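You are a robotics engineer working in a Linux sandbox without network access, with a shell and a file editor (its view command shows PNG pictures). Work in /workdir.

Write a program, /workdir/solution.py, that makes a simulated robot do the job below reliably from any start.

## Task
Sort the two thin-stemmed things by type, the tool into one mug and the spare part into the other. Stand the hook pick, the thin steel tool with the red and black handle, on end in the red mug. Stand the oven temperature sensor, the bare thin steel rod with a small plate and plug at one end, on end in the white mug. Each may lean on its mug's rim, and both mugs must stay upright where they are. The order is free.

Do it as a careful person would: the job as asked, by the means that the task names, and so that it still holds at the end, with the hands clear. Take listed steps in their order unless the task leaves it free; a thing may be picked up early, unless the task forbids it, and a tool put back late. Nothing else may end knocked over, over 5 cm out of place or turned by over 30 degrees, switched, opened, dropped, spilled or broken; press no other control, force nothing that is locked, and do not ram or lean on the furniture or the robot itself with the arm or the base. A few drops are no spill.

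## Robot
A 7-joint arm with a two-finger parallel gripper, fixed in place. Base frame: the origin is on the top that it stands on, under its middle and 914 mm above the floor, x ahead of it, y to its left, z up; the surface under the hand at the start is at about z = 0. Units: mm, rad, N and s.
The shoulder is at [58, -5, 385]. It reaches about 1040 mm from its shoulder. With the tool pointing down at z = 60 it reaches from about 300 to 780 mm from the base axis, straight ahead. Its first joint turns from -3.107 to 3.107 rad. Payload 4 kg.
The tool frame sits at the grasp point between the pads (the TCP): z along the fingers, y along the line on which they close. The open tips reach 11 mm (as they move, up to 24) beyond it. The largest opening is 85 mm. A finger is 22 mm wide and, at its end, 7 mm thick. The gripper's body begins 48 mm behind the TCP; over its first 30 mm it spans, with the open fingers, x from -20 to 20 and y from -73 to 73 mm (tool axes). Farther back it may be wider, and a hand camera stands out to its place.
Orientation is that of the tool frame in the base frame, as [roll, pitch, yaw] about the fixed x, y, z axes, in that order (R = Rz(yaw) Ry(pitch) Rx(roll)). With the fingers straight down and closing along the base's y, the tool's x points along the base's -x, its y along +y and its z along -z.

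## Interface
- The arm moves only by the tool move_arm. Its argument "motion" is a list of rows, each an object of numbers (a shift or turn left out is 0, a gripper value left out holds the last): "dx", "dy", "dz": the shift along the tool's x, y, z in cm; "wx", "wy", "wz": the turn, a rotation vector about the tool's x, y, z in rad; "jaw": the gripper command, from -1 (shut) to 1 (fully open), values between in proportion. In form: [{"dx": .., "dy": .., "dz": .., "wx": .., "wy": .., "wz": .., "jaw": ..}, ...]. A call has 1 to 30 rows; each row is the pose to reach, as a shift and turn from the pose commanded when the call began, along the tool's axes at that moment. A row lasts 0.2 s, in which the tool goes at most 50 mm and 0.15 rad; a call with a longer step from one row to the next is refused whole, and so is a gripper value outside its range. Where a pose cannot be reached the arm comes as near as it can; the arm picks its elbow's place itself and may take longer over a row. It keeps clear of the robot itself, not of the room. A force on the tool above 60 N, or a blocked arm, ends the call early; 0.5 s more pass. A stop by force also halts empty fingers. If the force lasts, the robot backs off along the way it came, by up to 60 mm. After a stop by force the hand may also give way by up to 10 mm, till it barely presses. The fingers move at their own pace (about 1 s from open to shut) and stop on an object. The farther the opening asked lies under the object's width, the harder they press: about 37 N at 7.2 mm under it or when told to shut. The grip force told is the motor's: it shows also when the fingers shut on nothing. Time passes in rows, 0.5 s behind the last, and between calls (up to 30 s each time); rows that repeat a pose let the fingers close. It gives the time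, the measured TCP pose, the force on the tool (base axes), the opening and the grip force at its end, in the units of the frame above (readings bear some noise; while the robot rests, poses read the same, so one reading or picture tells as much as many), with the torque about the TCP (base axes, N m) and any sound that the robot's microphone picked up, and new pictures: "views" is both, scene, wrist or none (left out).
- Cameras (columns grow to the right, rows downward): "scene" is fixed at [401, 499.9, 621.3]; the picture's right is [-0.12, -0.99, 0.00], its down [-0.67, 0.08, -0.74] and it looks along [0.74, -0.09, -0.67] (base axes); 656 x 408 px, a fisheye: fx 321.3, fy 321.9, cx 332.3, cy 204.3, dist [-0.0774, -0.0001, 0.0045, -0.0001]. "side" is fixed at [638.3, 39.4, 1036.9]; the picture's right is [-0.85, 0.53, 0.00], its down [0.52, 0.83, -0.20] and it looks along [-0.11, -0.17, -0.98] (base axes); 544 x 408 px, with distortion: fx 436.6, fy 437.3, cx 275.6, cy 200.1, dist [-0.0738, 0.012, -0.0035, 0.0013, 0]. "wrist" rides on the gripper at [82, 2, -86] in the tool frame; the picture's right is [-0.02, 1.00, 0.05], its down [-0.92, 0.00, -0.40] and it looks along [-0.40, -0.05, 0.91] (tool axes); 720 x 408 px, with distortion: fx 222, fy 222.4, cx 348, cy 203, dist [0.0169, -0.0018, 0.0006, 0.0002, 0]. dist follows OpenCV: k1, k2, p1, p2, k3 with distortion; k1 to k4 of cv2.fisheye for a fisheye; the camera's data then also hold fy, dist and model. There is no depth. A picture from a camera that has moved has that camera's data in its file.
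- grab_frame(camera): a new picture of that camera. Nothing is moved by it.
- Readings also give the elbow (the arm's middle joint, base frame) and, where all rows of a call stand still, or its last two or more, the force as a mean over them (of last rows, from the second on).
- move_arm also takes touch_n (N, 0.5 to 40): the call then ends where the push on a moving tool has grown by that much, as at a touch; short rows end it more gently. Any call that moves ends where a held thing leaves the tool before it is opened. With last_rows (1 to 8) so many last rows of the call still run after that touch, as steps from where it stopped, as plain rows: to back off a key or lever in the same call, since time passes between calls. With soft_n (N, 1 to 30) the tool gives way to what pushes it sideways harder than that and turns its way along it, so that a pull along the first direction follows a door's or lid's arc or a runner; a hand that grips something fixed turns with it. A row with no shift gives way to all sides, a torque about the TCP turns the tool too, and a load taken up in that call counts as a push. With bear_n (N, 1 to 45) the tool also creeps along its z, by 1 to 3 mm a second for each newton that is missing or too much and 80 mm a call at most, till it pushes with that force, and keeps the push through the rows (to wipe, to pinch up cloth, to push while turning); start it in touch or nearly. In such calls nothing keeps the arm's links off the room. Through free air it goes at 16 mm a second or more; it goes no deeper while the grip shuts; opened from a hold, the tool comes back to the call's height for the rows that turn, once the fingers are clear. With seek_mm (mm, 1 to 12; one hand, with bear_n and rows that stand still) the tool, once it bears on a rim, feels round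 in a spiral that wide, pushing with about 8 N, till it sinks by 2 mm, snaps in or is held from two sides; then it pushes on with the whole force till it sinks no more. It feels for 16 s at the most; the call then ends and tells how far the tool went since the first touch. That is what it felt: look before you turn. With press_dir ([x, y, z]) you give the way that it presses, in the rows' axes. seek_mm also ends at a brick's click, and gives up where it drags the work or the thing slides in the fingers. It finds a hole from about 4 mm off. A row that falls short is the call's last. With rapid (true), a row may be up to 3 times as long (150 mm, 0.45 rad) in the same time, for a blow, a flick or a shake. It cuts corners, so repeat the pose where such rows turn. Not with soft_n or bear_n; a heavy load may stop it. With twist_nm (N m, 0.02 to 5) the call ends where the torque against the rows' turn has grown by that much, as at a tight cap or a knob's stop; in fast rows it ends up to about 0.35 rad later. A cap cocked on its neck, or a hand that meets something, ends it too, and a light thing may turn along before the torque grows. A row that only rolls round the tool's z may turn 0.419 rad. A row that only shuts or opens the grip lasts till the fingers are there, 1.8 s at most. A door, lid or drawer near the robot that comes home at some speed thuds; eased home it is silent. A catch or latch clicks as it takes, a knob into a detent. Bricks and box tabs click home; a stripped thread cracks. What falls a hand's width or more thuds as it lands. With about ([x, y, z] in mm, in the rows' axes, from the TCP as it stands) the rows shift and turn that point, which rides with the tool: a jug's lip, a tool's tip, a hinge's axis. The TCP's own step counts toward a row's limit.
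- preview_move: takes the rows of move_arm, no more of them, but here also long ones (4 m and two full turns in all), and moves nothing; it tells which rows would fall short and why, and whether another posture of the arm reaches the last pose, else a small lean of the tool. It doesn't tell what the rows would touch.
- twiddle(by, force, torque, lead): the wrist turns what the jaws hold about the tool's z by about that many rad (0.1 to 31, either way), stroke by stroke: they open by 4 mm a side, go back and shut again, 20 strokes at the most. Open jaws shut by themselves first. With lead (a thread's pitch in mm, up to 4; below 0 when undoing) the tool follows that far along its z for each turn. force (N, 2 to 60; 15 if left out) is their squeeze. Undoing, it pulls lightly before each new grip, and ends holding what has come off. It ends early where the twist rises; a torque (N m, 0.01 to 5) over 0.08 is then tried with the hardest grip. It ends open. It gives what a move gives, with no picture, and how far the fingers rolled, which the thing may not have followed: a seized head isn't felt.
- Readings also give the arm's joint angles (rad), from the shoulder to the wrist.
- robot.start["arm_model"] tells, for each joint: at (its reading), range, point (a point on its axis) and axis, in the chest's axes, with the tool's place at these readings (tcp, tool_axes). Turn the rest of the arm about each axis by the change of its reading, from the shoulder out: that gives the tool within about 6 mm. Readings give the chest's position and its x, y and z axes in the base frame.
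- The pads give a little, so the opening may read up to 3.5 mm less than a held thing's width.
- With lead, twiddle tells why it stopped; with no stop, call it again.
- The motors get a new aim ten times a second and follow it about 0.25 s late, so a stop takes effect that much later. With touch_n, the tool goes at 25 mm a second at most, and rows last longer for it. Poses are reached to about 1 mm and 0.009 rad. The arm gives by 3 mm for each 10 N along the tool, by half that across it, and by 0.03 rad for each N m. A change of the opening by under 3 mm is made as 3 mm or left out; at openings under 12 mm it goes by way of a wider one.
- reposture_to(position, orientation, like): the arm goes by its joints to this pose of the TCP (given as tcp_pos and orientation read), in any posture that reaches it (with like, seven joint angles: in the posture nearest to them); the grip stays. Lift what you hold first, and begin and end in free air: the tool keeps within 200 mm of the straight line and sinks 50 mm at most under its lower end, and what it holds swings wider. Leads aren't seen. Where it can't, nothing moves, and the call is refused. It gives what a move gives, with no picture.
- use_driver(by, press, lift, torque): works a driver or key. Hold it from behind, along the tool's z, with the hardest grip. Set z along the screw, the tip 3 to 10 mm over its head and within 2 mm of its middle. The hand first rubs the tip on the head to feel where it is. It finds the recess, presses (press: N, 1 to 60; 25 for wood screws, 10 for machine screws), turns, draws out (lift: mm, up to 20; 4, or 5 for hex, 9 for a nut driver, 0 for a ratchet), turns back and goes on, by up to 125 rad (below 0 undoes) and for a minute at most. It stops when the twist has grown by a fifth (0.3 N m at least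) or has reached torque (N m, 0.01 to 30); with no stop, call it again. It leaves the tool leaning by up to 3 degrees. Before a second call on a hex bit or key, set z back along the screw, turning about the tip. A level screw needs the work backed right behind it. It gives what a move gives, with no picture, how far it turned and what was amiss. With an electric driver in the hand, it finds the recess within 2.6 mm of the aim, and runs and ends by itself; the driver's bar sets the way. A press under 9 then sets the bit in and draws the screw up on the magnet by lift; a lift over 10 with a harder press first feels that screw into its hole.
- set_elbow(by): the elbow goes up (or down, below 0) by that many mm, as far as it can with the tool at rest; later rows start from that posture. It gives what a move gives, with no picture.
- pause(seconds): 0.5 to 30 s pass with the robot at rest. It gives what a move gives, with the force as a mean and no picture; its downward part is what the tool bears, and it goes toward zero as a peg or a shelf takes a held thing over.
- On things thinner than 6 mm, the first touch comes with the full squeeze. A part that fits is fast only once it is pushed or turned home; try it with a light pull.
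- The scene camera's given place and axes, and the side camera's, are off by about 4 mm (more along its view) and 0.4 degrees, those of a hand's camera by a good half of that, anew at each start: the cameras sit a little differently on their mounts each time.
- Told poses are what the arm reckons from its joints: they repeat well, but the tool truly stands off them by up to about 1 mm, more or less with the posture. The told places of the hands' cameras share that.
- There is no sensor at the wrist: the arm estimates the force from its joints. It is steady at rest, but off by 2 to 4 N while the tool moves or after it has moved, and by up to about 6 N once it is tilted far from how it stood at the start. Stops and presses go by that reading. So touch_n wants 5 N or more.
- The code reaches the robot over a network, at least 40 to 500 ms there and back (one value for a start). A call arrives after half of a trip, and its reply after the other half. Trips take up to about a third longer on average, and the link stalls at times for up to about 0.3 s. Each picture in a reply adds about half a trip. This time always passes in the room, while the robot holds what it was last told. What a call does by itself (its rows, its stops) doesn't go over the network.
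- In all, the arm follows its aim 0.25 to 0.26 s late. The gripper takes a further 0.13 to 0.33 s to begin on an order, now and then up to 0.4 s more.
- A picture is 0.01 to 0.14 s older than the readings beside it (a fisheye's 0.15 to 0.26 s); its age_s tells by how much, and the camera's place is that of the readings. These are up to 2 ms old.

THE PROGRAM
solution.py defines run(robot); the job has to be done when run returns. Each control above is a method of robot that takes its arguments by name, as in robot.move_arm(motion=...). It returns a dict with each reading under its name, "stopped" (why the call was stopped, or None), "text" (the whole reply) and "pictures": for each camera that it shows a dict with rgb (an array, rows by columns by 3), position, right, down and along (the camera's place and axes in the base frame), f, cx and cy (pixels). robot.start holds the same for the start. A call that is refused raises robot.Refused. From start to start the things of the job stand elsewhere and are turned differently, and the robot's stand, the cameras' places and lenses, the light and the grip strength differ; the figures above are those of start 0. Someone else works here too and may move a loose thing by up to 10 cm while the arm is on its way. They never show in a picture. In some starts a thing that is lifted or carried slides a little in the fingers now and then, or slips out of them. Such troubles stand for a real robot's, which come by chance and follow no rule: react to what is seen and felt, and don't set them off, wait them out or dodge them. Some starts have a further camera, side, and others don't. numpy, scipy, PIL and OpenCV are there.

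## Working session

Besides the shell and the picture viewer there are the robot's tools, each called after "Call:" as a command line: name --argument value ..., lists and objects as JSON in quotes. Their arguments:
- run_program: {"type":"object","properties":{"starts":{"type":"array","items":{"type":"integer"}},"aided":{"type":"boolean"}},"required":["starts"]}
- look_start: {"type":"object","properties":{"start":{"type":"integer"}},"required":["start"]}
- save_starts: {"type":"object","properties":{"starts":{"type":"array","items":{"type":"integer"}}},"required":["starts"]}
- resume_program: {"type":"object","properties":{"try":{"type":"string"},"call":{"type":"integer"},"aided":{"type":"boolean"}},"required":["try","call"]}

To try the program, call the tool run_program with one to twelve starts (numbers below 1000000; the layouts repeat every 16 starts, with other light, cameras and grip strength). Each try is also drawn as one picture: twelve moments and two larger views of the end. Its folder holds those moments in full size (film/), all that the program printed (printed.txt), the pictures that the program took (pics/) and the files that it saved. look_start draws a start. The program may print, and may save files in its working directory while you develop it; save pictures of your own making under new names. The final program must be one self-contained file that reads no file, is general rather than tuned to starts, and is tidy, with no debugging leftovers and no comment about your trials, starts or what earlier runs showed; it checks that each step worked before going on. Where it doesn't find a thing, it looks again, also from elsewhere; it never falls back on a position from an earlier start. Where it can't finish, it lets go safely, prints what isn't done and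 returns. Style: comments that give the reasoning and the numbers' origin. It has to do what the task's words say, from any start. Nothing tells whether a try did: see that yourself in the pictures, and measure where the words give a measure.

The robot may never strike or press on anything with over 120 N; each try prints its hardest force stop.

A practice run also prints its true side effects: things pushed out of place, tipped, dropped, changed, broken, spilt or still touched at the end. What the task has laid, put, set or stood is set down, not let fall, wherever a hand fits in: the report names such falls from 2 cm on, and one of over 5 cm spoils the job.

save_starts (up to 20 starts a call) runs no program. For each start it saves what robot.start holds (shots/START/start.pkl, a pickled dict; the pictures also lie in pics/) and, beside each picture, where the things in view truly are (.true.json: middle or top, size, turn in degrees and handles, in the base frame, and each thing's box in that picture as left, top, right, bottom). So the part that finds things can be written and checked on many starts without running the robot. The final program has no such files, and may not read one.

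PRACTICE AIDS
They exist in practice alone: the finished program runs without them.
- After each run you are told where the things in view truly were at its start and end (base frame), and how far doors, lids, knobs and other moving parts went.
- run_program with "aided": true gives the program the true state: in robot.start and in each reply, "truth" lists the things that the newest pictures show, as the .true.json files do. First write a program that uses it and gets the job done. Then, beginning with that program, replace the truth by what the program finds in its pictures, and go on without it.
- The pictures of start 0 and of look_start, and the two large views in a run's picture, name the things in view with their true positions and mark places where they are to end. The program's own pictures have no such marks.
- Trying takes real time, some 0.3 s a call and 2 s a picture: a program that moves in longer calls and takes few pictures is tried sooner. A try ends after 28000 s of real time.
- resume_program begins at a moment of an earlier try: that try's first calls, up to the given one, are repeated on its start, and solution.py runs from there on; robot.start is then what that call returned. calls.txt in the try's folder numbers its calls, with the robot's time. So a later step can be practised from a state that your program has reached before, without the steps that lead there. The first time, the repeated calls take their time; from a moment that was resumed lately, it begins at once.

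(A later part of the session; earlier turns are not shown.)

View /workdir/v/sheet.png

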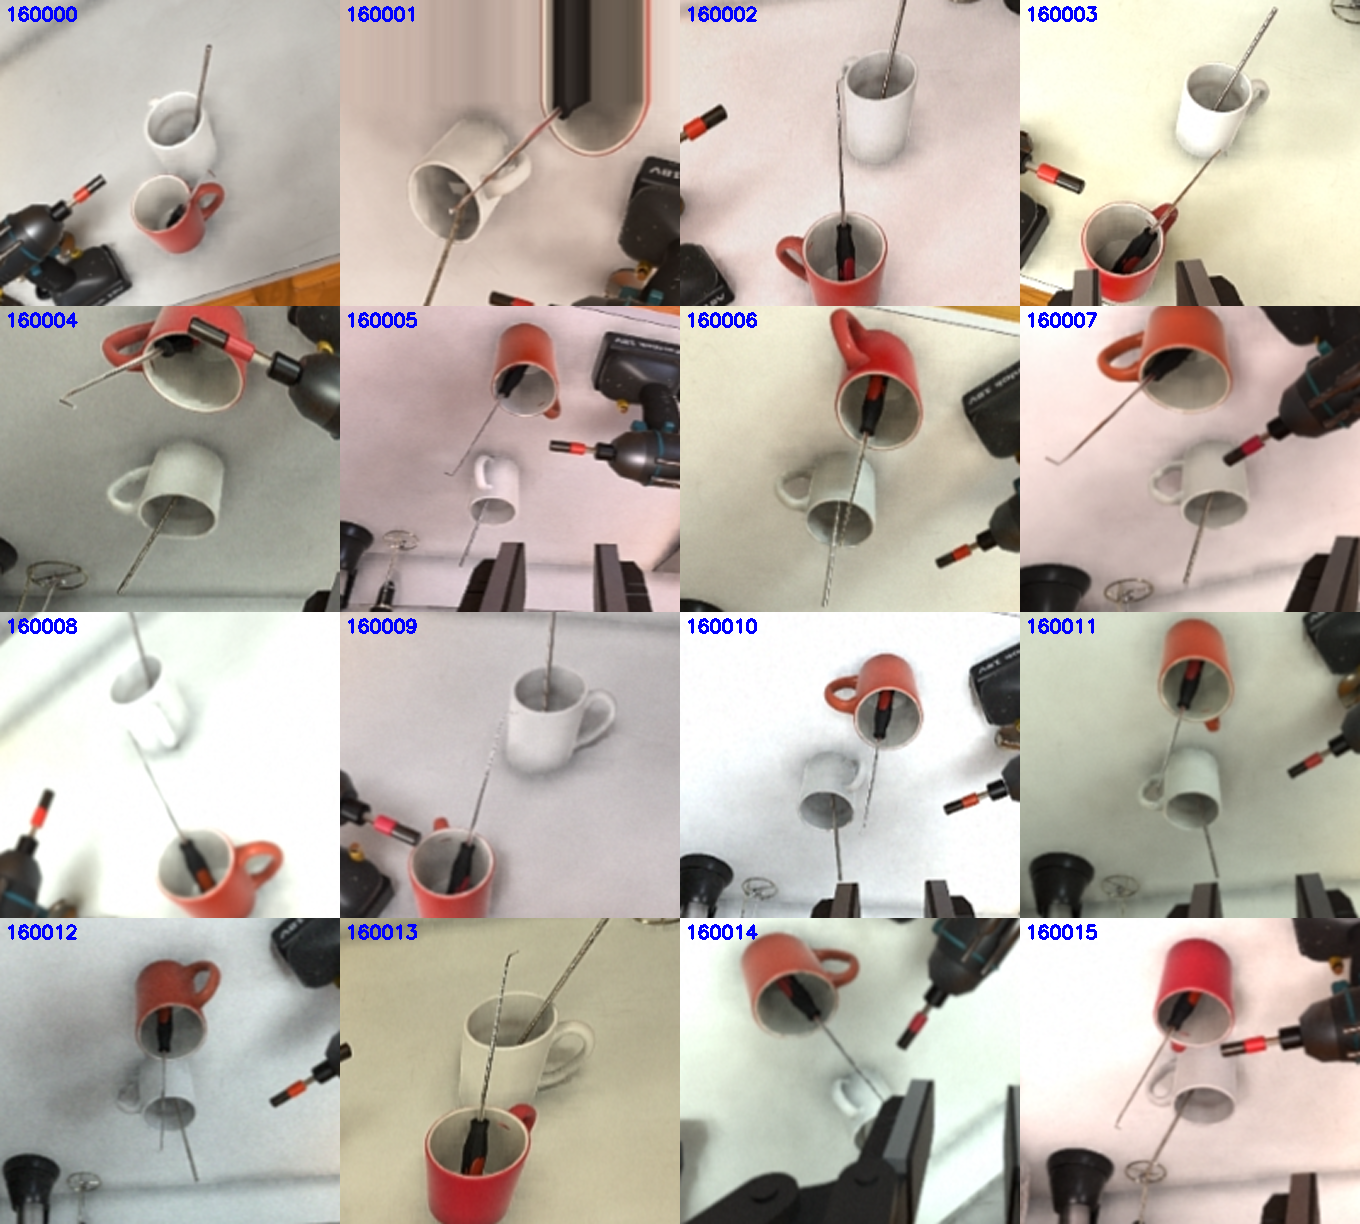

